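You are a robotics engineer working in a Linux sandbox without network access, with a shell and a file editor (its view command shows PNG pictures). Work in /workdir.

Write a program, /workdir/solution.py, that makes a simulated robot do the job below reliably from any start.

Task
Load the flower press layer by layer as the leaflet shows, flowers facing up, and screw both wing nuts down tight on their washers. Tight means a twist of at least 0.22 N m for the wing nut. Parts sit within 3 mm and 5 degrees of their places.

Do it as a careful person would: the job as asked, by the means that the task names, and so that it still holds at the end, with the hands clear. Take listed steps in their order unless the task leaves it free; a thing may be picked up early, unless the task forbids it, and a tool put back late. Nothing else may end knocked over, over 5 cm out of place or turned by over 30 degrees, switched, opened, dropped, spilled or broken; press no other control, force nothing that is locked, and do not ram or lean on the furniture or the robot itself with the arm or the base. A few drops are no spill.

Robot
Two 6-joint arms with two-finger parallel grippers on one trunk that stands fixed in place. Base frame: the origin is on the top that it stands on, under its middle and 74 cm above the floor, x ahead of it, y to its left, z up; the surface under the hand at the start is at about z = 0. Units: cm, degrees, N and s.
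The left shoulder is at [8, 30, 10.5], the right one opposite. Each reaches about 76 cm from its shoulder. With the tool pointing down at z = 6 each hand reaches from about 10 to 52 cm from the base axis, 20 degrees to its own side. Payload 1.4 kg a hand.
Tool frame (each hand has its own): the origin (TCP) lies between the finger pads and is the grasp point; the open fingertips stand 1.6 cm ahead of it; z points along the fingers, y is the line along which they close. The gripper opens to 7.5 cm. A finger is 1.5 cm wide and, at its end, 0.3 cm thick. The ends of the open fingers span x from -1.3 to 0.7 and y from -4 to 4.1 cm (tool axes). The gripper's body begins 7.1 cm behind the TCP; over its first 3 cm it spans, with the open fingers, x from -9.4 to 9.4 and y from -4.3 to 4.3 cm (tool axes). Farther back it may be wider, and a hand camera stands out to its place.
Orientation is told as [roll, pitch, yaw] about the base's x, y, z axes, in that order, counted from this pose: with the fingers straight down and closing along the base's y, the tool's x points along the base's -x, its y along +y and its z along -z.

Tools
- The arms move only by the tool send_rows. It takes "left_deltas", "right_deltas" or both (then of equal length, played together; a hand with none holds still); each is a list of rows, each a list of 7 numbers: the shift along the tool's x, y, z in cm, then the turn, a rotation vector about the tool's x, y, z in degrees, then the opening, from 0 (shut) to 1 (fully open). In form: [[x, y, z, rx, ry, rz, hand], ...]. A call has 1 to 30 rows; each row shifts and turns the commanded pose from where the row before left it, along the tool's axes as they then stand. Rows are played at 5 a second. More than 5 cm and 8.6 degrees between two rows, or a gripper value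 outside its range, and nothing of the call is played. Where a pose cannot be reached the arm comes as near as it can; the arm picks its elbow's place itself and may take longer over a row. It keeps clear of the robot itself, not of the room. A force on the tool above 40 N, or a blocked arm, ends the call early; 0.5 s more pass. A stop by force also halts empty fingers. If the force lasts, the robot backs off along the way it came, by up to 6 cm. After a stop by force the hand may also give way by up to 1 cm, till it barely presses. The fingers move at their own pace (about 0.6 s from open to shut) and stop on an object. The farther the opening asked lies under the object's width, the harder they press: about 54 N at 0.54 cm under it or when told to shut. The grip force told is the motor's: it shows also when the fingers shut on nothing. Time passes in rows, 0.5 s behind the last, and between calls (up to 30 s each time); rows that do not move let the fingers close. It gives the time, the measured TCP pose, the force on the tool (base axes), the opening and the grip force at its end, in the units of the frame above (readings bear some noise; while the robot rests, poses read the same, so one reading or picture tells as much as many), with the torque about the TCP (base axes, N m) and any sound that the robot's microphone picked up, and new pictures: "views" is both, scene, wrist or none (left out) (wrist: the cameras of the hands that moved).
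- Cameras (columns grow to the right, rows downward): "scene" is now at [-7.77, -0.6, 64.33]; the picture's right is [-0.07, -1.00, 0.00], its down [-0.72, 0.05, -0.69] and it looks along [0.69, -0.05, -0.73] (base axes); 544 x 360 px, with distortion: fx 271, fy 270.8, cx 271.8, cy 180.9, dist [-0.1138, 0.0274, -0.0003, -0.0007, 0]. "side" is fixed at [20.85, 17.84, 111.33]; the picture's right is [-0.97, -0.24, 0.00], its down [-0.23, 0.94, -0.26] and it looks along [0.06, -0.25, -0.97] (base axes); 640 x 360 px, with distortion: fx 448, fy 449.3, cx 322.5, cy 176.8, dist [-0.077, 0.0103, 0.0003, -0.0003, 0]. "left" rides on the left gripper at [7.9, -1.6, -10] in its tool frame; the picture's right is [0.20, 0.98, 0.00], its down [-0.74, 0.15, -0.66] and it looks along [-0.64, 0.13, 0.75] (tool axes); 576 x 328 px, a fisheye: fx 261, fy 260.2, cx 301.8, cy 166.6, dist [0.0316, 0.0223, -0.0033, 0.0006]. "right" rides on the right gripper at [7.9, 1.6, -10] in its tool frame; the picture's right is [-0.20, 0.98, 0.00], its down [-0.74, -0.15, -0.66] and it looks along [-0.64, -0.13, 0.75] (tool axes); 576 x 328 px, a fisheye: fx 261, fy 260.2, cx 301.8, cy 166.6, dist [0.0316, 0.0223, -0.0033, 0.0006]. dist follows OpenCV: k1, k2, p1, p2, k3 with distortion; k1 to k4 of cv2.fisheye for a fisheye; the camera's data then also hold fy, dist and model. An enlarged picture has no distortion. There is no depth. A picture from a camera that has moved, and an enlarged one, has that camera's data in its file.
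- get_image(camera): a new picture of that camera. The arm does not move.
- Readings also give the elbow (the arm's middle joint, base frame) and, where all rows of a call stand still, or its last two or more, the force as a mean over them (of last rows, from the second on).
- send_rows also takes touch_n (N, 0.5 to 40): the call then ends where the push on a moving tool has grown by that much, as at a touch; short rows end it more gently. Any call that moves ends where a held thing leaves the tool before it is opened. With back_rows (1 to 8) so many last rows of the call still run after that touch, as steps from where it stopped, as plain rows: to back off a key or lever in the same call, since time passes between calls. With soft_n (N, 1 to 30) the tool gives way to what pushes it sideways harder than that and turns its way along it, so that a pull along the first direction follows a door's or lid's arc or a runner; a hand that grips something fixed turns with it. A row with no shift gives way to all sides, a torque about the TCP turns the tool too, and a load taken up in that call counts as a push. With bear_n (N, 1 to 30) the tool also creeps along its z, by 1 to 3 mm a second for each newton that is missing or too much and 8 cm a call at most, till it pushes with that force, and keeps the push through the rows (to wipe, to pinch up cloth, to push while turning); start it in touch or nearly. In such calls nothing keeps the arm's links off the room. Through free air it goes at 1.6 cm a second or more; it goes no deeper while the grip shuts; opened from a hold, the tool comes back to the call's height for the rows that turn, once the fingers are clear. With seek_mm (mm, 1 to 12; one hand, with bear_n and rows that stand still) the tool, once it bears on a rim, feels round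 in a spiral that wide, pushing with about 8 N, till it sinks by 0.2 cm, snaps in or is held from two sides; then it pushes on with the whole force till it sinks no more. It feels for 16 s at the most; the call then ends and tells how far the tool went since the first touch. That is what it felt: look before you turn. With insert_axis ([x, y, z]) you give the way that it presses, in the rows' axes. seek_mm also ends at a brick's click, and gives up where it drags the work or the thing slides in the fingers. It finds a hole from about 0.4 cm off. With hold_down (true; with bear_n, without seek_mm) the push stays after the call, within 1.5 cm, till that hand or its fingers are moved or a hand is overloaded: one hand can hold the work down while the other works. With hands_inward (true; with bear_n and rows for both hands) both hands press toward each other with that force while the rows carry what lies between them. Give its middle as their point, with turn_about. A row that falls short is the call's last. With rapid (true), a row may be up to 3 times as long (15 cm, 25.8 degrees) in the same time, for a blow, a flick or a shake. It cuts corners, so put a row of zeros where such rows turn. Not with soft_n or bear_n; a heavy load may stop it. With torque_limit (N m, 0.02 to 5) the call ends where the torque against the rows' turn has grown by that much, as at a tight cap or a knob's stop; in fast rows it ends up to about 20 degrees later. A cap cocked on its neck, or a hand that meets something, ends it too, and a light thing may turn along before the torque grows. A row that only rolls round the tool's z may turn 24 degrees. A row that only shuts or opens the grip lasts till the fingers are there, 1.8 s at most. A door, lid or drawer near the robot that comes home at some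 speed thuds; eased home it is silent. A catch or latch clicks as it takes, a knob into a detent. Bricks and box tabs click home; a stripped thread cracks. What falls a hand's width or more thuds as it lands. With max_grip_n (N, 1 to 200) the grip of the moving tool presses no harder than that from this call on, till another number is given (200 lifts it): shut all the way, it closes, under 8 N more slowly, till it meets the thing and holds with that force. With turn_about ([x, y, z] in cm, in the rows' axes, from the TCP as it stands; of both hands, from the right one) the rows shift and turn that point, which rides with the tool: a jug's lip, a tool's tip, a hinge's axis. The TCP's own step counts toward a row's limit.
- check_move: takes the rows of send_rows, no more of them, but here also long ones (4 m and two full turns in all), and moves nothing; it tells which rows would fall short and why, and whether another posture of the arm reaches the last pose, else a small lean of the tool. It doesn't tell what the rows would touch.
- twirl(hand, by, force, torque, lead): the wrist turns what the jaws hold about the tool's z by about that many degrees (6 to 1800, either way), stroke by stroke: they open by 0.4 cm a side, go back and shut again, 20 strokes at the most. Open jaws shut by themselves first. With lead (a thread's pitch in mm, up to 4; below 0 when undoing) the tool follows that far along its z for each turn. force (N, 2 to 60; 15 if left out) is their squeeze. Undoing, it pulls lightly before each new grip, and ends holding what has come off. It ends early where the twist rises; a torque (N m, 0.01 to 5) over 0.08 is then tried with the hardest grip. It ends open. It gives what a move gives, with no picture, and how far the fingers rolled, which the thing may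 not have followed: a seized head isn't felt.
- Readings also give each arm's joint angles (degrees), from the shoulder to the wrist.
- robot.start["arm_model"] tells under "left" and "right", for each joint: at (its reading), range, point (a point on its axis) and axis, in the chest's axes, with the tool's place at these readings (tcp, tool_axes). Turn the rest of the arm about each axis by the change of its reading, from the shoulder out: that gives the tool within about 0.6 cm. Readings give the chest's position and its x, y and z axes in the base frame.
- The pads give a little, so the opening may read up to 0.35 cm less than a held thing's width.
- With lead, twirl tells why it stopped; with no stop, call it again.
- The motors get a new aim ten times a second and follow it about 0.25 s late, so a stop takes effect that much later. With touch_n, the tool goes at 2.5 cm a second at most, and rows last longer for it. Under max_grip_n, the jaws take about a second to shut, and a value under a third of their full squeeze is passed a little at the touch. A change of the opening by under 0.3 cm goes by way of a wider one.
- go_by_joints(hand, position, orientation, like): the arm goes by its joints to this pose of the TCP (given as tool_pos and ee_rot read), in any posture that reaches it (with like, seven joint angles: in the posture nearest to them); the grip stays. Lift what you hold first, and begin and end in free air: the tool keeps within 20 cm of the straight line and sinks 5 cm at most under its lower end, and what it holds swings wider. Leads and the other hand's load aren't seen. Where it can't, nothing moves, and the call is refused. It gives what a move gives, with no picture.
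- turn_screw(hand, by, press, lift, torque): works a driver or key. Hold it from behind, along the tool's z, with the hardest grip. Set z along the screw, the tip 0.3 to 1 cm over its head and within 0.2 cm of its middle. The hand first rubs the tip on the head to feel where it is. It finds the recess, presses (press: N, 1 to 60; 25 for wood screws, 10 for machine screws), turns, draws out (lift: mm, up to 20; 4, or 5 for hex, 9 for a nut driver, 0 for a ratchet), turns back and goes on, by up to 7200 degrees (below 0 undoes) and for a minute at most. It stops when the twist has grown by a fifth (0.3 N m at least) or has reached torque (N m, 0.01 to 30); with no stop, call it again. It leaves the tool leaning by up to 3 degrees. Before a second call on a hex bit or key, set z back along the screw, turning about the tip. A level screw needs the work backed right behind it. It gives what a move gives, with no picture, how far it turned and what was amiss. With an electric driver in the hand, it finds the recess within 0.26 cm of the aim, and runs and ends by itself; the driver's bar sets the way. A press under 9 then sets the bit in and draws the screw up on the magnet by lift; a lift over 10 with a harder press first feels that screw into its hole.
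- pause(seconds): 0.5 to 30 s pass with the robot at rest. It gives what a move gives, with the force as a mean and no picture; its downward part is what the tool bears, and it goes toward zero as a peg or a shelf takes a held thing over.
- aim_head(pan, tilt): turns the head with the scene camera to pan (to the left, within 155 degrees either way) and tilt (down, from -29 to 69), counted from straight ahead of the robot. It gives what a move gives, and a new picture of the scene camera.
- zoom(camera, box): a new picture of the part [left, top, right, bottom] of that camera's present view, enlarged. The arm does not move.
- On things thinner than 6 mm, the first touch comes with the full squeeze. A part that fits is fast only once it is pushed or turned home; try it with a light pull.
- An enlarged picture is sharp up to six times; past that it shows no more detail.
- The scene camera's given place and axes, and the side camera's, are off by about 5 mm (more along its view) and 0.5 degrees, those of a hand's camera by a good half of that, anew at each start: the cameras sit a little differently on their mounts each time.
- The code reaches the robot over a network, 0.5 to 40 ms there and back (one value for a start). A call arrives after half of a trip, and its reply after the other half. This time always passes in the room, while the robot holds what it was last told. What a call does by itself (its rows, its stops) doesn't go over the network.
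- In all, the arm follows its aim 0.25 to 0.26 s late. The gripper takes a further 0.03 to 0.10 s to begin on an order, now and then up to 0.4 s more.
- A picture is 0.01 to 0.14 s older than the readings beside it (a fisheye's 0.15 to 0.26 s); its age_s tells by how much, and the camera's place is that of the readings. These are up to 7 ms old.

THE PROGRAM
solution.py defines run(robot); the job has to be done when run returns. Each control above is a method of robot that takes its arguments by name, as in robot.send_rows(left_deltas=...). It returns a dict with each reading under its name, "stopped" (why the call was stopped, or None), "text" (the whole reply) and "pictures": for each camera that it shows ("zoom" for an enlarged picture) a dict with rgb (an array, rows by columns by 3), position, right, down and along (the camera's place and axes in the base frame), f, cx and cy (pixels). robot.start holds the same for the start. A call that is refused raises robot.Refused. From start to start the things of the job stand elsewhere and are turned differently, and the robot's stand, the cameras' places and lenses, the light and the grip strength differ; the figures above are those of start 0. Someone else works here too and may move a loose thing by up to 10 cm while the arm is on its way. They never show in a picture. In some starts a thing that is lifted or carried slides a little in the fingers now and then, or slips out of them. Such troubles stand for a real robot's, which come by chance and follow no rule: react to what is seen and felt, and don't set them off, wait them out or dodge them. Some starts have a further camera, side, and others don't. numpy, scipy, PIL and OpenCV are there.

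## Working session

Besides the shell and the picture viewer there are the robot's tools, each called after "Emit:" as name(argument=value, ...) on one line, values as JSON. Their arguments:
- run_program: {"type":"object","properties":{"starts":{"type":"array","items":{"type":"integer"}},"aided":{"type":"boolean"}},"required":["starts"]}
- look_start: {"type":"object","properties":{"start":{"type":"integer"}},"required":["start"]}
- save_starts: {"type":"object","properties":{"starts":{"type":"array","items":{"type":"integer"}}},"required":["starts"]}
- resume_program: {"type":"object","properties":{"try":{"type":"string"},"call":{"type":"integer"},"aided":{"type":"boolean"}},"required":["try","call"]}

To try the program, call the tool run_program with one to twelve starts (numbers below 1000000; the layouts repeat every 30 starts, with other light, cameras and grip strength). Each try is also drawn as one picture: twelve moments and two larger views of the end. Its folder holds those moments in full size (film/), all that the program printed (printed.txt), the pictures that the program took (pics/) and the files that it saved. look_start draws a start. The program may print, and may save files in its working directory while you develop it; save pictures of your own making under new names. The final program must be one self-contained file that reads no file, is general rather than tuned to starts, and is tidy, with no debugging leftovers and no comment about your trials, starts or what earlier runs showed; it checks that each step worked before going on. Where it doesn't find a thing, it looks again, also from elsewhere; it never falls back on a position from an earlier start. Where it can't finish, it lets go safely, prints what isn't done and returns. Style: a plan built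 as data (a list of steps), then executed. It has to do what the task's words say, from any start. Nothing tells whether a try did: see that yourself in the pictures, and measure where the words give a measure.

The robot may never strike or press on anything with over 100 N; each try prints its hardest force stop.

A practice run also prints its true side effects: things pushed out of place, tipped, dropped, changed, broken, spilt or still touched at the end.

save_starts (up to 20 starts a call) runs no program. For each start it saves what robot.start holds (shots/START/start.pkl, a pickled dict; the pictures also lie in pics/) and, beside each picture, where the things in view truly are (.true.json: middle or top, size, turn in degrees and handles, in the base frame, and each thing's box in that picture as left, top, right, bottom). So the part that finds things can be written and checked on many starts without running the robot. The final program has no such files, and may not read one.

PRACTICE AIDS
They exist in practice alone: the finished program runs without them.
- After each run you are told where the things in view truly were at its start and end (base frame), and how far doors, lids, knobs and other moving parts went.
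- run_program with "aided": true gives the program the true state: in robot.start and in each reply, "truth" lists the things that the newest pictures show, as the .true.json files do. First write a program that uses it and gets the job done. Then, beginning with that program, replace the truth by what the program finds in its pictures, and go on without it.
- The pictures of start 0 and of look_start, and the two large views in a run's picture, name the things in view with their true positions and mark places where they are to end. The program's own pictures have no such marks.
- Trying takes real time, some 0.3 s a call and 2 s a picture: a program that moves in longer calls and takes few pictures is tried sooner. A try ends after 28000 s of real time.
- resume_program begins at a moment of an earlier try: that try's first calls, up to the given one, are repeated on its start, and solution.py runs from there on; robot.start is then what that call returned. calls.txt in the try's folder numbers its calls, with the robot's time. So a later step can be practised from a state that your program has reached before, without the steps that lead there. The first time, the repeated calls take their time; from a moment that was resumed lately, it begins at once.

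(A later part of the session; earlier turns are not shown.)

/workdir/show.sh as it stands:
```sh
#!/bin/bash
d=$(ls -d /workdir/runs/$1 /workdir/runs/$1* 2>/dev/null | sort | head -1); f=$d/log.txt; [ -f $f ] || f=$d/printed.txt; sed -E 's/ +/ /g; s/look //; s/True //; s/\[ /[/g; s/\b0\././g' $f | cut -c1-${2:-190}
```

```bash
cd /workdir; cat src/f_place.py src/g_job.py
```

```text
# ---------------------------------------------------------------- the workplace as it is seen

TRAVEL_Z = 13.0
SEARCH_AREA = (np.array([-8, 0, 3.0]), (24, 48))


def hand_pose(place, yaw, lean=0.0):
    """Fingers down; a lean above zero tips the hand toward its camera's side."""
    return pose(place, turn(Z * yaw) @ turn(Y * -lean) @ DOWN)


def at_height(p, z):
    return shifted(p, Z * (z - p[2, 3]))


def overall(agreements):
    shares, amounts = np.array(list(agreements.values())).T
    return shares @ amounts / (amounts.sum() + 1e-9), amounts.sum()


class Workplace:
    """Keeps track of the board, the press, the parts and the hands."""

    def __init__(self, robot):
        self.robot = robot
        self.base = Frame(pose([-35, 0, 0]))
        self.head = Frame(pose(), self.base)
        self.board, self.press = Thing("board", board_shape(), pose()), Thing("press", press_shape(), pose())
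        self.backdrop = Thing("backdrop", Shape([np.vstack([box((15, -60, 0), (40, 60, 6.5)), box((30, -60, 0), (40, 60, 28))])], (), 2), pose())
        self.arms = [Arm(robot, side, self.base) for side in ("left", "right")]
        self.loose, self.fitted, self.board_colours = [], [], {}
        self.take_head_picture(robot.start["pictures"]["scene"])

    @property
    def things(self):
        return [self.board, self.press] + self.loose + self.fitted

    def held_by(self, arm):
        return next((part for part in self.loose if part.parent is arm.tool), None)

    def clearance(self, thing, ignored=()):
        """How far a thing keeps from the table and from all other things."""
        gaps = [gap_between(thing, other) for other in self.things + [self.backdrop] if other not in ignored]
        return min(gaps + [carry(thing.world, thing.shape.corners)[:, 2].min()])

    def hand_clearance(self, tool, gap, part=None):
        return self.clearance(Thing("hand", hand_shape(round(gap, 1)), tool), [part])

    def body_clearance(self, tool):
        return self.clearance(Thing("hand", hand_shape(), tool), self.loose)

    # ---- pictures

    def balanced(self, view):
        """Gives the view the colour that the bare board has in its camera."""
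        points = grid((16, 1), (37, 1), 0) + [-3, 0, BOARD_TOP + 0.05]
        points = points[view.shows(view.pixels(points))]
        for thing in self.things:
            into = inverse(thing.world)
            points = points[~thing.shape.hides(carry(into, points), carry(into, view.frame.place))]
        if len(points) > 100:
            self.board_colours[view.frame] = np.median(view.sample(view.pixels(points)), 0)
        view.board_colour = self.board_colours.get(view.frame, view.board_colour)
        return view

    def take_head_picture(self, picture):
        self.head.local = camera_pose(picture)
        self.head_whole = self.masked(picture)

    def masked(self, picture):
        view = View(picture, self.head)
        for arm in self.arms:
            for hull in arm.hulls():
                view.hide(hull, margin=max(1, int(view.focal[0] / 400)))
        return view

    def head_view(self, points):
        """An enlarged picture of the head's camera that holds the points."""
        size, at = self.head_whole.size, self.head_whole.pixels(points)
        half = size / 2 * np.clip((np.ptp(at, axis=0) / size).max() * 1.08, 1 / 6, 1)
        edges = np.clip((at.min(0) + at.max(0)) / 2, half, size - half) + [-half, half]
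        picture = self.robot.zoom(camera="scene", box=edges.round().astype(int).ravel().tolist())["pictures"]["zoom"]
        return self.balanced(self.masked(picture))

    # ---- the board and the cameras

    def spot_board(self):
        """Finds the board in the head's whole picture. Returns how well it and the press show there."""
        view, trial = self.head_whole, Frame(pose())
        view.frame = Frame(self.head.local)
        top = TopView([view], [35, 0, BOARD_TOP], (35, 70), 1.5)
        warmth = top.tones[..., 1] - top.tones[..., 2]
        wood = np.clip((warmth - np.percentile(warmth[top.seen_by == 0], 20)) / 0.1 - 1, -1, 1) * (top.seen_by == 0)
        trial.local = at_height(top.match(wood, outside_board, 48, np.arange(-20, 21, 2))[1], 0)
        things = [Thing(t.kind, t.shape, pose(), trial) for t in (self.board, self.press)]
        search([view], things, trial, grid((3, 0.5), (4, 1), 0, 0, 0, (3, 1)), things, 1.2)
        search([view], things[1:], trial, grid((0.9, 0.3), (7, 0.3), 0, 0, 0, 0), things, 1.0)
        search([view], things, trial, grid((0.9, 0.3), (0.6, 0.3), 0, 0, 0, (4, 0.5)), things, 1.0)
        quality = fit([view], things, {trial: [2, 2, 0, 0, 0, 2]}, things, (3, 2, 2))[things[1]][0]
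        view.frame, self.base.local = self.head, inverse(trial.local)
        for arm in self.arms:
            arm.take(arm.reply)
        return quality

    def aim_head(self, point):
        ray = carry(inverse(self.base.local), point) - self.head.local[:3, 3]
        tilt = np.degrees(np.arctan2(-ray[2], length(ray[:2])))
        self.take_head_picture(self.robot.aim_head(pan=float(heading(ray)), tilt=float(min(tilt, 68)))["pictures"]["scene"])

    def overview(self):
        """Two enlarged pictures of the board and the table in front of it."""
        return [self.head_view(box((-29, -3 * s, 0), (14, 43 * s, 3))) for s in (1, -1)]

    def locate_head(self, views):
        """Measures the head's place from the board. Returns how well the press shows."""
        things = [self.board, self.press]
        search(views, things, self.head, grid((1, 0.25), (1, 0.25), (1.5, 0.5), 0, 0, 0), things, 2)
        return fit(views, things, {self.head: [1, 1, 1, 0.7, 0.7, 0.7], self.press: [0.05, 0.05, 0, 0, 0, 0.3]}, things,
                   (5, 4, 3, 2, 2, 2), {self.press: pose()})[self.press][0]

    def landmarks(self, arm):
        """The board, the press, the top of its stack, and the strips that lie about."""
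        strips = [part for part in self.loose if part.shape.radius > 5 and part.parent is not arm.tool]
        return [self.board, self.press] + [part for part in self.fitted if part.shape.radius > 5][-1:] + strips

    def locate_hand(self, arm):
        """Measures where the hand is from a picture of its camera, which it returns."""
        view, marks, others, expected = arm.view(), self.landmarks(arm), self.things, arm.tool.local
        practised = len(arm.calibration.angles) > 0
        quality, amount = 0, 0
        if practised:
            quality, amount = overall(fit([view], marks, {arm.tool: [0.4] * 3 + [1] * 3}, others, (10, 7, 5, 3, 2, 2)))
        if quality < 0.75:
            first, arm.tool.local = arm.tool.local, expected
            view.frame = Frame(arm.camera.world)
            for size in (0.5, 0.3) if practised else (1, 1, 0.5):
                search([view], marks, view.frame, size * grid(0, 0, 0, (7.2, 1.2), (7.2, 1.2), (8.4, 1.2)), others, 3)
                search([view], marks, view.frame, size * grid((2, 0.5), (2, 0.5), (1.5, 0.5), 0, 0, 0), others, 2.5)
            arm.tool.local, view.frame = view.frame.local @ inverse(arm.camera.local), arm.camera
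            second = overall(fit([view], marks, {arm.tool: [1] * 3 + [2] * 3}, others, (12, 9, 7, 5, 3, 2, 2)))
            if second[0] > quality + 0.05:
                quality, amount = second
            else:
                arm.tool.local = first
        if quality > (0.45 if practised else 0.55):
            arm.fix(arm.tool.local, amount > 300 and quality > 0.55)
        else:
            arm.tool.local = expected
        return self.balanced(view)

    # ---- the parts

    def find_parts(self, views, wanted):
        """Adds the parts that the views show, until there are so many of each kind."""
        for kind in sorted(set(wanted), key=lambda name: (name == "nut", name == "washer", name)):
            count = wanted.count(kind) - sum(part.kind == kind for part in self.loose)
            if count <= 0:
                continue
            masks = [view.mask.copy() for view in views]
            buried = [part for part in self.fitted if part.shape.radius > 5][:-1]
            covered = [t for t in self.things if t.kind in (kind, "yellow sheet" if kind == "nut" else kind) and t not in buried]
            for view, thing in itertools.product(views, covered):
                view.hide(thing.shape.corners, thing)
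            if kind != "nut":
                self.loose += find_flat_parts(views, kind, count, self.things, SEARCH_AREA)
            for nut in find_nuts(views, count + 3, self.things, SEARCH_AREA) if kind == "nut" else []:
                if count > 0 and self.confirm_nut(nut, views[0].frame):
                    self.loose.append(nut)
                    count -= 1
            for view, mask in zip(views, masks):
                view.mask, view.maps = mask, {}

    def confirm_nut(self, nut, camera):
        """Measures a nut in an enlarged picture. Returns whether it is there."""
        arm = next((arm for arm in self.arms if arm.camera is camera), None)
        view = arm.close_view(nut.middle, 60) if arm else self.head_view(nut.middle + box([-3] * 3, [3] * 3))
        overlap, quality = match_nut([self.balanced(view)], nut, list({*self.things, nut}), True)
        come_to_rest(nut, view.frame.place, [thing for thing in self.things if thing is not nut])
        return overlap > 0.45 and quality > 0.5

    def follow_part(self, views, part):
        """Fits a part that should be near its known pose. Returns whether it is there."""
        if part.kind == "nut":
            close = [view for view in views if view.model is None]
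            overlap, quality = match_nut(close, part, self.things, False)
            if quality < 0.65 or overlap < 0.6:
                overlap, quality = match_nut(close, part, self.things, True)
            return overlap > 0.45 and quality > 0.5
        spreads = [0.3, 0.3, 0.1, 0.5, 0.5, 2] if part.parent is None else [0.2] * 3 + [2] * 3
        return pin_down(views, part, self.things, spreads) > 0.45

    def anchor(self, arm, part, views, earlier):
        """Corrects the hand's place by a nut that the head saw earlier, for where its camera sees little of the board."""
        ray, miss = unit(earlier - self.head.place), earlier - part.middle
        miss -= ray * (ray @ miss)
        part.attach(arm.tool)
        if length(miss) < 2.5:
            arm.tool.local = shifted(arm.tool.local, miss)
            fit(views, self.landmarks(arm), {arm.tool: [0.1, 0.1, 0.4, 0.7, 0.7, 0.7]}, self.things, (9, 7, 5, 3, 2, 2))
        gap = afloat(part, 0, [thing for thing in self.things if thing is not part])
        arm.fix(shifted(arm.tool.local, -Z * gap * (abs(gap) < 0.8)), False)
        part.attach(None)

    def look_at(self, arm, part, with_head=False, earlier=None):
        """Measures the hand and a part, and with the head also the press. Returns whether the part is where it was."""
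        views = [self.locate_hand(arm)]
        small = part.shape.radius < 5
        if small:
            views.append(self.balanced(arm.close_view(part.middle, 60)))
        if with_head:
            views.append(self.head_view(part.middle + box(*np.outer([-1, 1], [3, 3, 3] if small else [4, 10, 3]))))
        before = part.local
        if not self.follow_part(views, part):
            part.local = before
            return False
        if earlier is not None:
            self.anchor(arm, part, views, earlier)
        if with_head:
            marks = self.landmarks(arm)
            free = {mark: [0.05, 0.05, 0, 0, 0, 0.3] for mark in marks if depends(mark, self.press)}
            free |= {arm.tool: [0.1] * 3 + [0.3] * 3, part: [0.2] * 3 + [2] * 3}
            fit(views, list(dict.fromkeys(marks + [part])), free, self.things, (5, 4, 3, 2, 2), {self.press: pose()})
            arm.fix(arm.tool.local, False)
        return True

# ---------------------------------------------------------------- handling things

Step = collections.namedtuple("Step", "action kind seat")
Hold = collections.namedtuple("Hold", "cost tool width")
Grasp = collections.namedtuple("Grasp", "arm tool width gap")
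SMALL = ("washer", "nut")


def make_plan():
    """The leaflet's steps; a seat is the middle of the part's underside on the press."""
    plan, z = [], BASE_TOP
    for kind in ("card", "yellow sheet", "blotter", "card", "blue sheet", "blotter", "plate"):
        plan.append(Step("lay", kind, (0, 0, z)))
        z += THICKNESS[kind] - 0.01
    plan += [Step("lay", "washer", (0, y, z)) for y in (BOLT_Y, -BOLT_Y)]
    z += THICKNESS["washer"]
    plan += [Step(action, "nut", (0, y, z)) for action in ("screw_on", "tighten") for y in (BOLT_Y, -BOLT_Y)]
    return plan


def holes_of(part):
    return carry(part.world, [[0, 0, 0]] if part.kind in SMALL else [[0, -BOLT_Y, 0], [0, BOLT_Y, 0]])


def apart(one, other):
    """How unlike two poses are, ten degrees counting as a centimetre."""
    return length(step_to(one, other) * [1, 1, 1, 0.1, 0.1, 0.1])


class Handling(Workplace):
    """Moves the hands about, finds parts, picks them up and puts them down."""

    def __init__(self, robot, wanted):
        super().__init__(robot)
        self.wanted, self.grasp, self.failed = wanted, None, []

    # ---- getting about

    def route(self, arm, target):
        here = arm.tool.local
        step = step_to(target, here)
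        if length(step[:2]) < 2.5 and length(step[3:]) < 12:
            return [target]
        return [at_height(p, max(TRAVEL_Z, p[2, 3])) for p in (here, target)] + [target]

    def travel(self, arm, target):
        if not arm.in_step:
            if arm.tool.place[2] < TRAVEL_Z - 1:
                arm.move(at_height(arm.tool.local, TRAVEL_Z))
            arm.regain_step()
        for other in self.arms:
            if other is not arm and length(other.tool.place - self.parking(other)[:3, 3]) > 3 and target[1, 3] * arm.sign < 34:
                self.park(other)
        arm.move(*self.route(arm, target), pace=2.5)
        self.check_hold(arm)
        if not arm.in_step:
            raise Trouble(f"the {arm.side} arm did not get through")

    def parking(self, arm):
        """A pose out at the arm's own side, clear of the head's view of the board."""
        x, y, _ = carry(self.base.local, [35, 30 * arm.sign, 0])
        return hand_pose([min(x, -2), arm.sign * max(arm.sign * y, 36), TRAVEL_Z], 0)

    def park(self, arm):
        if length(arm.tool.place - self.parking(arm)[:3, 3]) > 1.5:
            self.travel(arm, self.parking(arm))

    def check_hold(self, arm):
        part = self.held_by(arm)
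        if part and abs(arm.gap + 0.1 - self.grasp.width) > 0.7:
            raise Trouble(f"the {part.kind} is no longer held as it was")

    def go(self, arm, target, within=0.1):
        if length(step_to(target, arm.tool.local) * [1, 1, 0.5, 0.1, 0.1, 0.1]) > 1:
            self.travel(arm, shifted(target, 1.5 * Z))
        arm.approach(target, within)
        self.check_hold(arm)

    # ---- looking around

    def prepare(self):
        self.spot_board()
        for arm in self.arms:
            arm.find_mount()
        for aside in (0, 12, -12):
            for arm in self.arms:
                self.park(arm)
            self.aim_head([-6, aside, BOARD_TOP])
            self.spot_board()
            views = self.overview()
            if self.locate_head(views) > 0.6:
                self.find_parts([self.balanced(view) for view in views], self.wanted)
                return
        raise Trouble("the press was not found")

    def calibrate(self, arm):
        """Lets a hand that has not worked yet see where it truly is."""
        for x, y, lean in ((-4, 18, 20), (-7, 14, 10), (-2, 24, 25), (-8, 20, 0)):
            if len(arm.calibration.angles) == 0:
                self.travel(arm, hand_pose([x, y * arm.sign, TRAVEL_Z], -90 * arm.sign, lean))
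                self.locate_hand(arm)
        if len(arm.calibration.angles) == 0:
            raise Trouble(f"the {arm.side} hand's camera does not recognise the board")

    def survey(self, kind):
        """Looks for the loose parts anew with the head and, while none of this kind shows, with the hands."""
        for arm in self.arms:
            self.park(arm)
        self.loose = []
        self.find_parts(self.overview(), self.wanted)
        for (x, y), arm in itertools.product(((-14, 8), (-14, 26), (2, 26), (2, 8), (-22, 14)), self.arms):
            target = hand_pose([x, y * arm.sign, TRAVEL_Z + 2], -70 * arm.sign, -10)
            if not any(part.kind == kind for part in self.loose) and arm.room_at(target) > -10:
                self.calibrate(arm)
                self.travel(arm, target)
                self.find_parts([self.locate_hand(arm)], self.wanted)

    def choose(self, step):
        if not any(part.kind == step.kind for part in self.loose):
            self.survey(step.kind)
        parts = [part for part in self.loose if part.kind == step.kind]
        if not parts:
            raise Trouble(f"no {step.kind} was found")
        return min(parts, key=lambda part: length(part.place - step.seat) - part.place[2])

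    # ---- picking up and putting down

    def best_grasp(self, part, options, so_far):
        """Of (arm, hold, pose it must also reach), the cheapest that is in reach and leaves the fingers room."""
        rated = []
        for arm, (cost, tool, width), there in options:
            change = min(apart(tool, so_far.tool), 4) if so_far and so_far.arm is arm else 4
            cost += change + 0.05 * length(tool[:2, 3] - arm.shoulder[:2])
            cost += sum(3 * np.exp(-apart(tool, old.tool) / 3) for old in self.failed if old.arm is arm)
            rated.append((cost, len(rated), arm, tool, width, there, change))
        barred = []
        for _, _, arm, tool, width, there, change in sorted(rated):
            if any(other is arm and apart(tool, old) < 0.45 for other, old in barred):
                continue
            if min(arm.room_at(tool), arm.room_at(there)) < 0.5:
                barred.append((arm, tool))
                continue
            gaps = (gap for gap in (width + 1.8, width + 0.9) if self.hand_clearance(tool, gap, part) > 0.05)
            if (gap := next(gaps, None)) and self.hand_clearance(tool, width, part) > 0:
                if change < 1.5 or arm.may_go(self.route(arm, tool)):
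                    return Grasp(arm, tool, width, gap)
                barred.append((arm, tool))
        raise Trouble(f"the {part.kind} cannot be taken where it lies")

    def pick(self, part, options, earlier=None):
        """Looks at a part from close by and takes it. options() gives the holds for it as it then lies."""
        self.grasp, height = self.best_grasp(part, options(), None), 3.5
        for _ in range(8):
            arm = self.grasp.arm
            self.calibrate(arm)
            arm.opening = min(1.0, self.grasp.gap / 7.5)
            self.go(arm, shifted(self.grasp.tool, Z * height), 0.6 if height > 2 else 0.15)
            if not self.look_at(arm, part, False, earlier):
                raise Trouble(f"the {part.kind} is not where it was")
            self.grasp = self.best_grasp(part, options(), self.grasp)
            miss = apart(shifted(self.grasp.tool, Z * height), self.grasp.arm.tool.local)
            if height < 1 and miss < 0.8:
                break
            height = 0.9 if miss < 3 else 3.5
        else:
            raise Trouble(f"the hand does not get into place over the {part.kind}")
        _, tool, _, gap = self.grasp
        arm.opening = min(1.0, gap / 7.5)
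        touching = self.hand_clearance(shifted(tool, -0.15 * Z), gap, part) < 0
        arm.move(shifted(tool, -0.3 * touching * Z), pace=0.5, free=False)
        if abs(arm.tool.place[2] - tool[2, 3]) > 0.15:
            arm.move(shifted(tool, -0.3 * touching * Z), free=False)
        arm.grip(0, 30 if part.kind in SMALL else 25)
        part.attach(arm.tool)
        part.local = shifted(part.local, -Y * carry(part.local, part.shape.middle)[1])
        self.check_hold(arm)
        return arm

    def look_in_hand(self, arm, part):
        self.check_hold(arm)
        if not self.look_at(arm, part, True):
            raise Trouble(f"the {part.kind} cannot be made out in the hand")

    def let_go(self, arm, part):
        part.attach(None)
        arm.grip(max(arm.gap, self.grasp.width) + 1.5)

    def give_back(self, arm):
        """Puts what the hand holds down where it was taken, and lifts the empty hand clear."""
        part = self.held_by(arm)
        if part:
            self.loose.remove(part)
            if arm.gap > 0.15:
                self.travel(arm, shifted(self.grasp.tool, 2 * Z))
                arm.move(shifted(self.grasp.tool, 0.2 * Z), pace=0.5, free=False)
            self.let_go(arm, part)
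        self.travel(arm, at_height(arm.tool.local, max(TRAVEL_Z, arm.tool.place[2])))
```

```bash
cd /workdir; cat src/h_job.py dev/hooks.py dev/e13.py
```

```text
# ---------------------------------------------------------------- the job

TIGHT = 0.5
TRIES = 7


def flat_holds(part):
    """Ways to hold a strip or a washer; the cost tells how much worse than the best each is."""
    level, width = part.world, 2 * HALF_WIDTH
    if part.kind == "washer":
        level, width = pose(level[:3, 3], turn(np.degrees(np.cross(Z, level[:3, 2])))), 2 * WASHER_RADIUS
        ways = [(yaw, 0, 0, 0) for yaw in range(-165, 181, 15)]
    else:
        ways = [(yaw, lean, np.sign(-yaw) * offset, abs(lean - 20) / 10 + abs(offset - 2.5) / 2)
                for yaw in (-90, 90) for lean in (20, 10, 0) for offset in (2.5, 1, -1, 4)]
    deepest = {"washer": 0.35, "plate": 0.0}.get(part.kind, 0.55)
    for (yaw, lean, offset, cost), depth in itertools.product(ways, (deepest, 0.2, -0.08)):
        tip = Fingers.TIP * np.cos(np.radians(lean)) + 0.7 * np.sin(np.radians(lean))
        yield Hold(cost + 6 * abs(deepest - depth), level @ hand_pose([0, offset, tip - depth], yaw, lean), width)


def nut_holds(nut, contacts, depth):
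    """Ways to hold a nut between two of its points, so deep in the fingers if these stay no lower than the nut."""
    contacts = carry(nut.world, contacts)
    span, width = unit(contacts[1] - contacts[0]), length(contacts[1] - contacts[0])
    floor, roll = carry(nut.world, nut.shape.corners)[:, 2].min(), np.degrees(np.arcsin(span[2]))
    fingers = np.vstack(Fingers(width + 0.9).hulls())
    shares = [0] if abs(roll) < 6 else [share for share in (0, 0.5, 1) if abs(roll * share) < 40 and abs(roll * (1 - share)) < 20]
    for share, flip, lean in itertools.product(shares, (0, 180), range(-45, 46, 5)):
        centred = pose(contacts.mean(0), turn(Z * (heading(span) - 90)) @ turn(X * share * roll)) @ hand_pose([0, 0, 0], flip, lean)
        for across, short in ((0, 0), (0.3, 0), (-0.3, 0), (0.6, 0), (0, depth - 0.3)):
            tool = centred @ pose([across, 0, depth - short - Fingers.TIP])
            tool = shifted(tool, Z * max(0, floor + 0.1 - carry(tool, fingers)[:, 2].min()))
            x, _, z = carry(inverse(tool), contacts).T
            on_pad = np.min([Fingers.TIP - z, 0.62 - x, 0.78 * (x + 0.7) + 0.63 * (Fingers.TIP - z)]) + 0.15
            if on_pad > 0.12:
                yield Hold(1 / min(on_pad, 0.7) + abs(across) + short + ((1 - share) * roll / 14) ** 2, tool, width)


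def askew(nut, tool):
    """The angle between the nut's axis and the hand's."""
    return 180 - slope(inverse(tool) @ nut.world)


class Job(Handling):
    """Carries out the steps of a plan."""

    def __init__(self, robot, plan):
        super().__init__(robot, [step.kind for step in plan if step.action != "tighten"])
        self.remaining = list(plan)

    def execute(self):
        self.prepare()
        while self.remaining:
            self.attempt(self.remaining[0])
            self.remaining.pop(0)

    def attempt(self, step):
        for tried in range(TRIES):
            try:
                if tried:
                    self.recover()
                self.grasp = None
                return getattr(self, step.action)(step)
            except (Trouble, self.robot.Refused) as trouble:
                print(f"{step.action} {step.kind}: {trouble}")
        raise Trouble(f"gave up after {TRIES} tries")

    def recover(self):
        """Empties the hands and forgets where the loose parts lie."""
        self.failed += [self.grasp] if self.grasp else []
        for arm in self.arms:
            self.give_back(arm)
        self.loose = []

    def stand_clear(self):
        for arm in self.arms:
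            try:
                self.give_back(arm)
                self.park(arm)
            except (Trouble, self.robot.Refused) as trouble:
                print(f"The {arm.side} hand could not be parked: {trouble}")

    # ---- putting parts on the bolts

    def seat_of(self, step, part_axes):
        """The seat's pose, turned about the bolt no more than need be."""
        yaw = heading(part_axes[:, 0])
        return self.press.world @ pose(step.seat, turn(Z * (yaw if step.kind in SMALL else 180 * round(yaw / 180))))

    def off_seat(self, part, step):
        """How far the part's middle lies beside its seat, and how far above it."""
        off = carry(inverse(self.press.world), part.place) - step.seat
        return length(off[:2]), off[2]

    def off_bolts(self, part):
        """How far the part's worse hole is from a bolt's axis, and how far above the bolt's top."""
        holes = carry(inverse(self.press.world), holes_of(part))
        return np.hypot(holes[:, 0], np.abs(holes[:, 1]) - BOLT_Y).max(), holes[:, 2].max() - BOLT_TOP

    def placing(self, arm, step, in_hand, z, yaw=None):
        """The tool's pose that holds a part over its seat with the underside at a height."""
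        if step.kind in SMALL:
            if yaw is None:
                yaw = arm.bearing(step.seat) + 90 if step.kind == "nut" else 45 * arm.sign
            axes = turn(Z * (yaw - heading(in_hand[1, :3]) + 90))
        else:
            axes = turn(Z * (0 if in_hand[0, 1] * arm.sign > 0 else 180))
        return at_height(self.seat_of(step, axes), z) @ inverse(in_hand)

    def line_up(self, arm, part, step):
        for height in (1.5, 0.45, 0.45, 0.45):
            self.go(arm, self.placing(arm, step, part.local, BOLT_TOP + height), 0.08 if height < 1 else 0.4)
            self.look_in_hand(arm, part)
            if height < 1 and self.off_bolts(part)[0] < (0.06 if part.kind in SMALL else 0.1):
                return

    def thread(self, arm, part, step, depth, enough):
        """Lowers a part's holes by some depth over the tops of the bolts, until they have sunk enough."""
        for _ in range(5):
            self.line_up(arm, part, step)
            arm.move(self.placing(arm, step, part.local, BOLT_TOP - depth), pace=0.2, free=False)
            self.look_in_hand(arm, part)
            aside, above = self.off_bolts(part)
            if aside < (0.13 if part.kind == "nut" else 0.25) and above < -enough:
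                return
            arm.move(shifted(arm.tool.local, Z * 1.5), pace=0.5)
        raise Trouble(f"the {part.kind} does not go over the bolt")

    def accept(self, part, step):
        """Takes a part as fitted if it has been seen in its place."""
        aside, above = self.off_seat(part, step)
        if aside > 0.25 or abs(above) > 0.2 or slope(part.world) > (6 if part.kind in SMALL else 3):
            return False
        self.loose.remove(part)
        self.wanted.remove(part.kind)
        self.fitted.append(part)
        part.local = at_height(pose(part.place, turn(Z * heading(part.world[:3, 0]))), step.seat[2])
        part.attach(self.press)
        return True

    # ---- strips and washers

    def flat_options(self, part, step):
        for hold, arm in itertools.product(flat_holds(part), self.arms):
            there = self.placing(arm, step, inverse(hold.tool) @ part.world, BOLT_TOP + 1)
            yield arm, hold._replace(cost=hold.cost + length(step_to(there, hold.tool)[3:]) / 30), there

    def lay(self, step):
        part = self.choose(step)
        if self.off_seat(part, step)[0] < 0.8:
            arm = self.turner(step)
            self.calibrate(arm)
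            self.travel(arm, hand_pose([0, step.seat[1], BOLT_TOP + 3.5], -60 * arm.sign, 10))
            if self.look_at(arm, part, True) and self.accept(part, step):
                return
        arm = self.pick(part, lambda: self.flat_options(part, step))

        def lowest():
            tips = carry(inverse(part.local), Fingers(self.grasp.width).hulls()[0])[:, 2].min()
            return step.seat[2] + max(0, -tips) + 0.15

        depth = min(1.0, BOLT_TOP - lowest())
        self.thread(arm, part, step, depth, 0.35 * depth)
        arm.move(self.placing(arm, step, part.local, lowest()), pace=0.4, free=False)
        self.let_go(arm, part)
        arm.move(at_height(arm.tool.local, BOLT_TOP + 3.5), pace=1)
        part.local = self.seat_of(step, part.world[:3, :3])
        if not (self.look_at(arm, part, True) and self.accept(part, step)):
            raise Trouble(f"the {part.kind} does not lie in its place")

    # ---- standing a nut up

    def nut_options(self, nut, turner):
        """Best is a hold on the wing tips along the nut's axis by the arm that is to turn it; next, one to stand it up from."""
        for contacts, depth, extra in ((WING_TIPS, WING_GRIP, 0), (BOSS_SIDES, 0.45, 0), (BOSS_ENDS, 0.45, 12)):
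            for hold, arm in itertools.product(nut_holds(nut, contacts, depth), self.arms):
                angle = askew(nut, hold.tool)
                if angle <= 12 and arm is turner and contacts is WING_TIPS:
                    cost = angle / 4
                else:
                    cost = 6 + extra + angle / 25 + np.clip(angle - 70, 0, 30) / 6 + (180 - slope(hold.tool)) / 30
                yield arm, hold._replace(cost=hold.cost + cost), hold.tool

    def plan_rest(self, arm, nut, turner):
        """A pose to let the nut go in: so that it stands up, or else so that it lies with its wings toward the arm."""
        stack = heights(np.zeros((1, 3)), [self.press] + self.fitted)[0]
        spots = [(x, y, BOARD_TOP) for x in (-7, -15.5) for y in (-13, -6, 0, 6, 13)] + [(0, y, stack) for y in (-3, -1.5, 0, 1.5, 3)]
        into_hand, options = inverse(nut.local), []
        turns = [turn(Y * tilt) for tilt in (0, 8, -8, 16, -16, 24, -24, 116, -116)] + [turn(X * tilt) for tilt in (12, -12, 24, -24)]
        turns += [(tool @ nut.local)[:3, :3] for tool in (self.grasp.tool, hand_pose([0, 0, 0], 0))]
        for spot, yaw, tilted in itertools.product(spots, range(0, 360, 15), turns):
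            axes = turn(Z * yaw) @ tilted
            rest = pose(spot - Z * (nut.shape.corners @ axes[2]).min(), axes)
            lean, raised = 180 - slope(rest @ into_hand), spot[2] > BOARD_TOP
            cost = (lean / 35) ** 2 + max(0, length((spot - turner.shoulder)[:2]) - 35) / 3 + raised
            if slope(rest) < 45:
                cost += (slope(rest) / 13) ** 2
            else:
                cost += 20 + abs(wrapped(heading(-axes[:, 2]) - turner.bearing(spot))) / 10 + abs(spot[0] + 7) / 3
            if lean < (75 if raised else 55) and not (raised and slope(rest) > 45):
                options.append((cost, len(options), rest))
        for _, _, rest in sorted(options):
            tool = rest @ into_hand
            if arm.room_at(tool) > 2 and self.clearance(Thing("nut", nut.shape, shifted(rest, 0.7 * Z)), [nut]) > 0.6:
                if self.hand_clearance(shifted(tool, 0.4 * Z), self.grasp.width + 1.8, nut) > 0.25 and self.body_clearance(tool) > 0.8:
                    if arm.may_go(self.route(arm, tool)):
                        return rest
        raise Trouble("there is no place to stand the nut up")

    def stand_up(self, arm, nut, turner):
        """Sets the held nut down so that the arm that is to turn it can take it along its axis."""
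        self.travel(arm, shifted(arm.tool.local, 3 * Z))
        self.look_in_hand(arm, nut)
        rest = self.plan_rest(arm, nut, turner)
        for height in (3, 0.8):
            self.go(arm, shifted(rest, Z * height) @ inverse(nut.local), 0.5 if height > 1 else 0.2)
            self.look_in_hand(arm, nut)
        arm.move(shifted(rest, -0.2 * Z) @ inverse(nut.local), pace=0.3, free=False)
        self.let_go(arm, nut)
        arm.move(shifted(arm.tool.local, 4 * Z), pace=1)
        if slope(rest) < 45:
            foot = carry(rest, nut.shape.corners)[:, 2].min()
            nut.local = at_height(pose(rest[:3, 3], turn(Z * (heading(rest[:3, 1]) - 90))), foot)

    def fetch_nut(self, nut, turner):
        """Ends with the nut in the hand that is to turn it, held along its axis."""
        for _ in range(5):
            for arm in self.arms:
                self.park(arm)
            before = nut.local
            seen = self.confirm_nut(nut, self.head)
            nut.local = nut.local if seen else before
            arm = self.pick(nut, lambda: self.nut_options(nut, turner), nut.middle if seen else None)
            if arm is turner and askew(nut, arm.tool.local) < 15 and self.grasp.width > 3:
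                return
            self.stand_up(arm, nut, turner)
        raise Trouble("the nut does not stand up")

    # ---- turning a nut

    def turner(self, step):
        return min(self.arms, key=lambda arm: length(arm.shoulder - step.seat))

    def wrench(self, step, z, yaw):
        """The tool's pose on a nut whose underside is at a height on the step's bolt."""
        return self.press.world @ hand_pose([*step.seat[:2], z + WING_TIPS[0, 2] - WING_GRIP + Fingers.TIP], yaw)

    def take_wings(self, arm, nut, step, look):
        """Brings the open hand round a nut on its bolt, wound back as far as may be, and grips. Returns the hand's yaw."""
        def yaw():
            middle = arm.bearing(step.seat) + 20
            return middle + wrapped(heading(nut.world[:3, 0]) - middle, 180)

        def look_on_bolt():
            if not self.look_at(arm, nut, True) or self.off_seat(nut, step)[0] > 0.4 or slope(nut.world) > 12:
                raise Trouble("the nut does not sit on its bolt")

        arm.opening = (WING_SPAN + 1.6) / 7.5
        if arm.in_step and length(arm.tool.place - self.wrench(step, nut.place[2], 0)[:3, 3]) < 1:
            arm.move(self.wrench(step, nut.place[2], yaw()), pace=1.5)
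            if look:
                look_on_bolt()
        else:
            self.calibrate(arm)
            self.travel(arm, self.wrench(step, nut.place[2] + 2.5, yaw()))
            look_on_bolt()
        for _ in range(2):
            if apart(arm.tool.local, self.wrench(step, nut.place[2], yaw())) > 0.9 or self.off_axis(arm, step) > 0.2:
                self.go(arm, self.wrench(step, nut.place[2], yaw()), 0.15)
                look_on_bolt()
        start = heading(arm.tool.local[:3, 1]) - 90
        arm.grip(0, 200)
        if abs(arm.gap - WING_SPAN + 0.15) > 0.25:
            arm.grip(WING_SPAN + 1.6)
            raise Trouble("the fingers did not meet the nut's wings")
        return yaw() + wrapped(start - yaw())

    def off_axis(self, arm, step):
        return length((arm.tool.place - carry(self.press.world, step.seat))[:2])

    def screw_on(self, step):
        arm, nut = self.turner(step), self.choose(step)
        end = arm.bearing(step.seat) - 90
        if self.off_seat(nut, step)[0] > 0.4 or slope(nut.world) > 12:
            self.fetch_nut(nut, arm)
            self.thread(arm, nut, step, 0.6, 0.05)
            arm.move(self.placing(arm, step, nut.local, BOLT_TOP - 0.7, end), pace=1.4, free=False, torque_limit=0.15)
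            self.let_go(arm, nut)
            nut.local = at_height(self.seat_of(step, nut.world[:3, :3]), BOLT_TOP - 0.25)
        self.grasp, stops = None, 0
        for stroke in range(30):
            start = self.take_wings(arm, nut, step, stroke % 3 == 0)
            stopped = arm.move(self.wrench(step, nut.place[2] - 0.2, end), pace=1.5, free=False, torque_limit=0.15)["stopped"]
            yaw = end + wrapped(heading(arm.tool.local[:3, 1]) - 90 - end - 90) + 90
            nut.local = at_height(self.seat_of(step, turn(Z * yaw)), nut.place[2] - PITCH * (start - yaw) / 360)
            arm.grip(WING_SPAN + 1.6)
            if stopped:
                arm.move(shifted(arm.tool.local, 2.5 * Z), pace=1)
                if self.look_at(arm, nut, True) and self.accept(nut, step):
                    return
                if (stops := stops + 1) > 3:
                    break
        raise Trouble("the nut does not run down to its washer")

    def tighten(self, step):
        """Turns on in small steps until the wrist's torque, which includes its friction, is well above the twist asked."""
        arm = self.turner(step)
        nut = min((part for part in self.fitted if part.kind == "nut"), key=lambda part: self.off_seat(part, step)[0])
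        end = arm.bearing(step.seat) - 112
        for _ in range(6):
            yaw, twists = self.take_wings(arm, nut, step, True), [0, 0]
            while yaw > end and min(twists[-2:]) < TIGHT and arm.gap > WING_SPAN - 0.4 and arm.in_step:
                yaw -= 3 if twists[-1] > 0.3 else 6
                twists.append(arm.move(self.wrench(step, nut.place[2], yaw), free=False)[arm.side + "_torque"][2])
            yaw = heading(arm.tool.local[:3, 1]) - 90
            arm.ease()
            arm.grip(WING_SPAN + 1.6)
            nut.local = pose(nut.local[:3, 3], turn(Z * yaw))
            if min(twists[-2:]) >= TIGHT:
                arm.move(at_height(arm.tool.local, TRAVEL_Z), pace=1)
                return
        raise Trouble("the nut does not get tight")


def run(robot):
    plan = make_plan()
    job = Job(robot, plan)
    try:
        job.execute()
    except (Trouble, robot.Refused) as trouble:
        print(f"Stopped: {trouble}. Not done:", ", ".join(f"{step.action} {step.kind}" for step in job.remaining))
    finally:
        job.stand_clear()

# ======== development only
import pickle,time,os,sys,traceback
np.set_printoptions(precision=2,suppress=True,linewidth=220)
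class Rob:
    def __init__(s,r,n=0): s.r,s.n,s.start,s.Refused,s.truth=r,n,r.start,r.Refused,None
    def __getattr__(s,name):
        f=getattr(s.r,name)
        def call(**k):
            s.n+=1; o=f(**k)
            if o.get('truth'): s.truth=o['truth']
            if name in('get_image','zoom'): PICS.append(o['pictures'])
            if o.get('stopped'): say('STOPPED',name,o['stopped'])
            for l in o['text'].split('\n'):
                if name!='check_move' and ('out of reach' in l or 'sound' in l or 'heard' in l): say('TEXT',l[:200])
            return o
        return call
ROB=None; PICS=[]; NEW=[]; T0=time.time()
_print=print; LOG=open('log.txt','w')
def say(*a): _print(f'[{ROB.n}]',*[round(float(x),2) if isinstance(x,(float,np.floating)) else x for x in a],flush=True,file=LOG)
def print(*a): _print(*a,flush=True); say('PRINT',*a)
_vi=View.__init__
def _init(s,*a): _vi(s,*a); NEW.append(s)
View.__init__=_init
def _overlay(v,things):
    im=v.image.astype(np.uint8).copy(); cs,_=cv2.findContours(v.mask,cv2.RETR_LIST,cv2.CHAIN_APPROX_SIMPLE); cv2.drawContours(im,cs,-1,(0,255,255),1)
    for t in traces_of([v],things,things):
        t.snap(2); good=(np.abs(t.misses())<1.2)&(t.trust>0)
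        for u,g in zip(t.at,good): cv2.circle(im,(int(u[0]*16),int(u[1]*16)),9,(0,200,0) if g else (255,0,0),-1,cv2.LINE_AA,4)
    return im
def dump(w,tag):
    ims=[_overlay(v,w.things) for v in NEW[-4:]]; NEW.clear()
    if ims:
        h=max(i.shape[0] for i in ims); cv2.imwrite(f'o{ROB.n:04d}_{tag}.jpg',np.hstack([np.pad(i,((0,h-i.shape[0]),(0,0),(0,0))) for i in ims])[...,::-1])
NM={'press card':'card','yellow flower sheet':'yellow sheet','blue flower sheet':'blue sheet','white blotter':'blotter','press plate':'plate','press washer':'washer','wing nut':'nut'}
def terr(w,p):
    if not ROB.truth or getattr(w,'c',None) is None: return ''
    e=[p.middle+w.c-t['centre'] for t in ROB.truth if NM.get(t['name'])==p.kind]
    return min(e,key=length) if e else ''
def wrap(cls,name,after):
    f=getattr(cls,name)
    def g(s,*a,**k):
        pre=a[0].tool.local if a and isinstance(a[0],Arm) else None
        r=f(s,*a,**k); after(s,r,pre,*a); return r
    setattr(cls,name,g)
Q=[]
for _n in ('overall','pin_down','match_nut'):
    def _mk(f,n):
        def g(*a,**k): r=f(*a,**k); Q.append(n[0]+str(np.round(r,2))); return r
        return g
    globals()[_n]=_mk(globals()[_n],_n)
def qs(): s=' '.join(Q); Q.clear(); return s
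def _look(s,r,pre,arm,part,*a):
    say('look',arm.side[0],part.kind,r,qs(),'tool',step_to(arm.tool.local,pre),'part',part.place,'tilt',slope(part.world),'bolt',np.array(s.off_bolts(part)) if a and a[0] else '','err',terr(s,part),'press',step_to(s.press.local,pose())[[0,1,5]] if a and a[0] else ''); dump(s,part.kind[:4])
wrap(Workplace,'look_at',_look)
wrap(Workplace,'find_parts',lambda s,r,pre,*a:(say('found',qs(),*[f'{p.kind[:4]}{p.place}{slope(p.world):.0f}' for p in s.loose]),dump(s,'find')))
wrap(Handling,'calibrate',lambda s,r,pre,arm:Q and (say('calib',qs(),arm.calibration.errors[-1]),dump(s,'cal')))
wrap(Arm,'grip',lambda s,r,pre,*a:say('grip',a,s.gap,s.reply[s.side+'_gripper_force']))
def _d(a,tool): return f"{a.side[0]} {tool[:3,3]} lean {180-slope(tool):.0f} j{a.angles_for(tool).round()}"
wrap(Handling,'best_grasp',lambda s,r,pre,part,o,so: (so is None or apart(so.tool,r.tool)>0.6) and say('grasp',_d(r.arm,r.tool),'w',r.width,'gap',r.gap,'askew',askew(part,r.tool),'t',round(time.time()-T0)))
wrap(Job,'plan_rest',lambda s,r,pre,arm,nut,t: say('rest',r[:3,3],slope(r),_d(arm,r@inverse(nut.local))))
wrap(Arm,'may_go',lambda s,r,pre,t: r or say('barred',_d(s,t[-1])))
class _P(pickle.Pickler):
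    def persistent_id(s,o):
        if isinstance(o,Rob): return 'rob'
        if isinstance(o,type) and globals().get(o.__name__) is o and o.__module__==Frame.__module__: return o.__name__
class _U(pickle.Unpickler):
    def persistent_load(s,i): return ROB if i=='rob' else globals()[i]
def save(job,i):
    for a in job.arms: a.first_view.maps={}; a.reply={k:v for k,v in a.reply.items() if k!='pictures'}
    job.head_whole.maps={}
    _P(open(f'cp{ROB.n}.pkl','wb')).dump((job,i)); say('CHECKPOINT',i,'t',time.time()-T0)
def load(robot,run,n):
    global ROB
    ROB=Rob(robot,n); job,i=_U(open(f'/workdir/runs/{run}/cp{n}.pkl','rb')).load()
    for p in job.loose+job.fitted: p.shape=part_shape(p.kind)
    job.board.shape=board_shape(); job.press.shape=press_shape()
    return job,i
def begin(robot):
    global ROB
    ROB=Rob(robot); job=Job(ROB,make_plan()); T=robot.start.get('truth')
    job.c=np.array([t for t in T if t['name']=='press base'][0]['centre'])*[1,1,0] if T else None
    return job
import io
class _L(_P):
    def persistent_id(s,o):
        if isinstance(o,np.ndarray) and o.size>100000: return 'big'
        return _P.persistent_id(s,o)
_la=Workplace.look_at
def _rec(s,arm,part,*a):
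    f=io.BytesIO(); _L(f).dump((s,arm,part,a)); PICS.clear(); r=_la(s,arm,part,*a)
    if ROB.truth and getattr(s,'c',None) is not None:
        pics=[{k:{**v,'rgb':cv2.imencode('.jpg',v['rgb'],[cv2.IMWRITE_JPEG_QUALITY,97])[1]} for k,v in p.items()} for p in PICS]
        pickle.dump((f.getvalue(),pics,ROB.truth),open(f'look{ROB.n:04d}.pkl','wb'))
    return r
Workplace.look_at=_rec
def run(robot):
    job=begin(robot); job.prepare(); save(job,0)
    nuts=[p for p in job.loose if p.kind=='nut']; nut=min(nuts,key=lambda p:p.place[0]-slope(p.world))
    step=make_plan()[9 if nut.place[1]>0 else 10]; arm=job.turner(step)
    for k in range(3):
      try:
        if k: job.recover(); nut=job.choose(step)
        job.fetch_nut(nut,arm); job.line_up(arm,nut,step); say('askew',askew(nut,arm.tool.local),nut.local[:3,3]); print('fetched',round(time.time()-T0)); break
      except Trouble as e: print('TROUBLE',e)
```

```bash
cd /workdir; for s in 11 13 19; do echo == $s; ./show.sh 022_start$s 210 | grep -v -e CHECK -e calib | sed -E 's/o\[([.0-9]+) [0-9. ]+\]/o\1/g; s/ press.*//' | awk '/barred/{n++; next} {if(n) print "   (barred x" n ")"; n=0; print}' | head -42; done
```

```text
== 11
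[10] found p0.67 p0.67 p0.74 p0.68 p0.77 p0.93 p0.91 p1.0 p1.0 m[.83 .95] m[.84 .65] blot[9.62 25.54 2.6 ]0 blot[1.4 25.53 2.6 ]0 blue[-15.01 25.51 2.6 ]0 card[-6.78 25.53 2.6 ]0 card[-15.02 -25.51 2.63]1 plat[
[12] grasp r [-16.86 -9.23 4.06] lean 0 j[45. 3. 121. 56. 90. 31.] w 3.94 gap 5.74 askew 1.14 t 51
[18] r nut o.72 o.72 m[.86 .8 ] tool [.46 -.51 -.09 -.21 -.09 -.29] part [-16.71 -9.15 1.81] tilt .65 bolt err [.08 .05 -.01]
[22] r nut o.72 o.72 m[.88 .86] tool [.04 -.03 .04 -. .24 .05] part [-16.73 -9.15 1.81] tilt .43 bolt err [.06 .05 -.02]
[24] grip (0, 30) 3.86 26.8
[29] r nut o.74 o.73 m[.88 .95] tool [.2 -.19 .24 -.14 .41 -.06] part [.09 -7.41 10.08] tilt 2.35 bolt [.15 1.58] err [.03 .01 .06]
[35] r nut o.74 o.74 m[.9 .95] tool [-.04 -.06 .03 .18 -.06 .12] part [-.02 -7.37 9.14] tilt .1 bolt [.07 .64] err [-.02 .03 .11]
[41] r nut o.74 o.74 m[.89 .94] tool [.01 -.03 . -.02 .01 -.07] part [-.02 -7.31 9. ] tilt .08 bolt [.01 .5 ] err [-.02 -.01 .07]
[41] askew 1.53 [.1 .06 2.06]
[41] PRINT fetched 163
== 13
[10] found p0.68 p0.73 p0.86 p0.7 p0.73 p0.84 p0.8 p1.0 p1.0 m[.9 .85] m[.84 .89] blot[1.4 25.52 2.6 ]0 blot[9.62 25.53 2.6 ]0 blue[-15.01 25.51 2.6 ]0 card[-6.77 25.54 2.6 ]0 card[-15. -25.51 2.6 ]0 plat[-6.81
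   (barred x5)
[17] grasp r [-25.4 -11.77 1.74] lean 35 j[92. -35. 155. 41. 120. 57.] w 3.94 gap 5.74 askew 81.81 t 44
[23] r nut o.39 o.56 m[.87 .84] tool [-.65 .95 .08 -4.07 -2.67 -.27] part [-23.78 -10.83 1.13] tilt 117.39 bolt err [.02 -.06 .04]
[23] grasp r [-25.52 -11.99 1.68] lean 45 j[103. -39. 160. 41. 132. 64.] w 3.94 gap 5.74 askew 72.39 t 75
[27] r nut o.43 o.58 m[.65 .82] tool [-.23 .32 -.17 -1.2 .55 -.58] part [-23.77 -10.78 1.09] tilt 116.07 bolt err [.02 -.01 .02]
[29] TEXT right hand out of reach, approached as far as the arm can: row 1 (row 1: the arm would meet the robot's body; short by .4 cm and 2.0 degrees)
[30] grip (0, 30) .04 .1
[30] PRINT TROUBLE the nut is no longer held as it was
[32] grip (np.float64(5.440000000000003),) 5.38 .0
[38] found p0.68 p0.71 p0.84 p0.66 p0.72 p0.93 p0.67 p1.0 p0.98 m[.86 .9 ] m[.65 .73] blot[1.38 25.51 2.6 ]0 blot[9.61 25.53 2.6 ]0 blue[-15.02 25.5 2.6 ]0 card[-6.78 25.53 2.6 ]0 card[-15.01 -25.51 2.6 ]0 plat
[40] grasp r [-13.76 8.06 4.06] lean 0 j[61. 37. 74. 68. 90. 37.] w 3.94 gap 5.74 askew .87 t 137
[48] r nut o.38 o.79 m[.85 .88] tool [1.11 -.24 .38 .45 .27 -.33] part [-13.65 8.12 1.81] tilt .43 bolt err [.04 .02 -.02]
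[56] r nut o.81 m[.89 .85] tool [.09 .03 .02 -.03 -.06 -.09] part [-13.64 8.12 1.81] tilt .66 bolt err [.05 .02 -.01]
[63] r nut o.8 m[.88 .83] tool [.02 -.03 -.01 .06 .06 .01] part [-13.64 8.11 1.81] tilt .76 bolt err [.05 .02 -.01]
[70] r nut o.82 m[.88 .87] tool [-.03 .03 -.01 -.05 .08 .04] part [-13.65 8.11 1.81] tilt .71 bolt err [.04 .01 -.02]
[73] grip (0, 30) 3.87 28.4
[83] r nut o.74 o.74 m[.88 .94] tool [-.15 -.15 -.28 .1 .69 -.14] part [.23 -7.85 10.54] tilt 1.15 bolt [.59 2.04] err [-.08 .03 .02]
[92] r nut o.73 o.73 m[.89 .94] tool [. -.04 . .04 -.06 -.01] part [.42 -7.73 9.3 ] tilt .36 bolt [.61 .8 ] err [.01 -.04 .08]
[100] r nut o.72 o.72 m[.89 .92] tool [-. -.01 . .03 .08 .02] part [.43 -7.55 9.46] tilt .56 bolt [.52 .96] err [-.07 .04 .04]
[108] r nut o.75 o.75 m[.89 .95] tool [-.02 -.02 -. -.02 -.06 .03] part [.5 -7.69 9.45] tilt .49 bolt [.65 .95] err [. . .03]
[108] askew 1.43 [.22 -.02 2.61]
[108] PRINT fetched 350
== 19
[10] found p0.97 p0.98 p0.98 p0.93 p0.93 p0.81 p0.92 p0.96 p1.0 m[.75 .85] m[.85 .85] blot[1.4 25.52 2.6 ]0 blot[9.64 25.53 2.6 ]0 blue[-15. 25.52 2.6 ]0 card[-6.77 25.48 2.6 ]0 card[-15.01 -25.6 2.6 ]0 plat[-6
   (barred x8)
[20] grasp r [-20.75 -4.98 2.93] lean 36 j[7. -51. 163. 43. 63. 39.] w 3.94 gap 4.84 askew 56.9 t 48
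[27] r nut o.67 o.64 m[.88 .86] tool [-.24 -.24 -.38 -.17 -.36 .04] part [-20.99 -3.83 .61] tilt 60.26 bolt err [-.18 .07 -.06]
[32] r nut o.71 o.72 m[.92 .63] m[.88 .85] tool [-.02 .06 -.17 -.17 .3 -.42] part [-21.03 -3.73 .59] tilt 60.37 bolt err [-.22 .16 -.08]
[32] PRINT TROUBLE the nut cannot be taken where it lies
[39] found p0.97 p0.98 p0.98 p0.95 p0.92 p0.87 p0.92 p0.98 p1.0 m[.75 .84] m[.85 .87] blot[1.39 25.54 2.6 ]0 blot[9.62 25.55 2.6 ]0 blue[-15.01 25.53 2.6 ]0 card[-6.78 25.52 2.6 ]0 card[-15.03 -25.6 2.6 ]0 plat
   (barred x9)
[50] grasp r [-20.73 -4.99 2.94] lean 37 j[2. -44. 162. 43. 58. 33.] w 3.94 gap 4.84 askew 56.85 t 156
[54] r nut o.7 o.7 m[.88 .89] tool [-.12 .04 -.15 .03 -.17 -.09] part [-20.99 -3.76 .61] tilt 60.4 bolt err [-.17 .13 -.06]
[59] r nut o.71 o.71 m[.89 .74] tool [-.02 . -.11 -.08 .09 -.12] part [-21.04 -3.74 .59] tilt 60.56 bolt err [-.23 .15 -.08]
[59] PRINT TROUBLE the nut cannot be taken where it lies
[66] found p0.97 p0.97 p0.98 p0.95 p0.92 p0.88 p0.93 p0.96 p1.0 m[.75 .84] m[.84 .91] blot[1.39 25.54 2.6 ]0 blot[9.62 25.55 2.6 ]0 blue[-15.01 25.53 2.6 ]0 card[-6.78 25.52 2.6 ]0 card[-15.03 -25.59 2.6 ]0 pla
[68] grasp r [-20.92 -4.19 4.11] lean 42 j[78. 20. 123. 76. 108. -42.] w 3.94 gap 4.84 askew 104.96 t 260
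[72] r nut o.81 m[.77 .27] m[.88 .94] tool [.03 -.41 -.32 -.47 -1.48 .06] part [-20.92 -3.84 .63] tilt 61.12 bolt err [-.09 .06 -.05]
   (barred x10)
[83] grasp r [-20.33 -5.13 3.01] lean 38 j[17. -66. 166. 45. 76. 52.] w 3.94 gap 4.84 askew 68.53 t 281
[88] r nut o.71 o.71 m[.9 .81] tool [-.15 -.15 -.21 .29 -.15 .78] part [-21.14 -3.92 .63] tilt 60.79 bolt err [-.31 -.02 -.05]
   (barred x4)
[97] r nut o.72 o.72 m[.87 .73] tool [.06 .05 -.02 -. -.27 -.34] part [-21.05 -3.86 .64] tilt 61.0 bolt err [-.23 .04 -.04]
   (barred x9)
[109] grip (0, 30) .05 1.2
[109] PRINT TROUBLE the nut is no longer held as it was
```

```bash
cd /workdir; ls runs/022_start11 | head -50; cat runs/022_start11/calls.txt | head -20; ls shots | head -40
```

```text
calls.txt
cp10.pkl
film
film.png
log.txt
look0018.pkl
look0022.pkl
look0029.pkl
look0035.pkl
look0041.pkl
o0010_find.jpg
o0014_cal.jpg
o0018_nut.jpg
o0022_nut.jpg
o0029_nut.jpg
o0035_nut.jpg
o0041_nut.jpg
pics
printed.txt
solution.py
1 2.4 s send_rows
2 3.2 s go_by_joints
3 5.9 s send_rows
4 6.7 s go_by_joints
5 9.8 s send_rows
6 10.9 s aim_head
7 11.4 s zoom
8 11.5 s zoom
9 19.5 s zoom
10 20.2 s zoom
11 21.1 s zoom
12 22.0 s check_move
13 27.0 s send_rows
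14 27.0 s get_image
15 34.9 s send_rows
16 37.3 s send_rows
17 37.3 s get_image
18 39.6 s zoom
19 41.9 s send_rows
20 44.2 s send_rows
0
1
10
11
12
13
14
15
16
17
18
19
2
20
21
22
23
24
25
26
27
28
29
3
4
5
6
7
8
9
```

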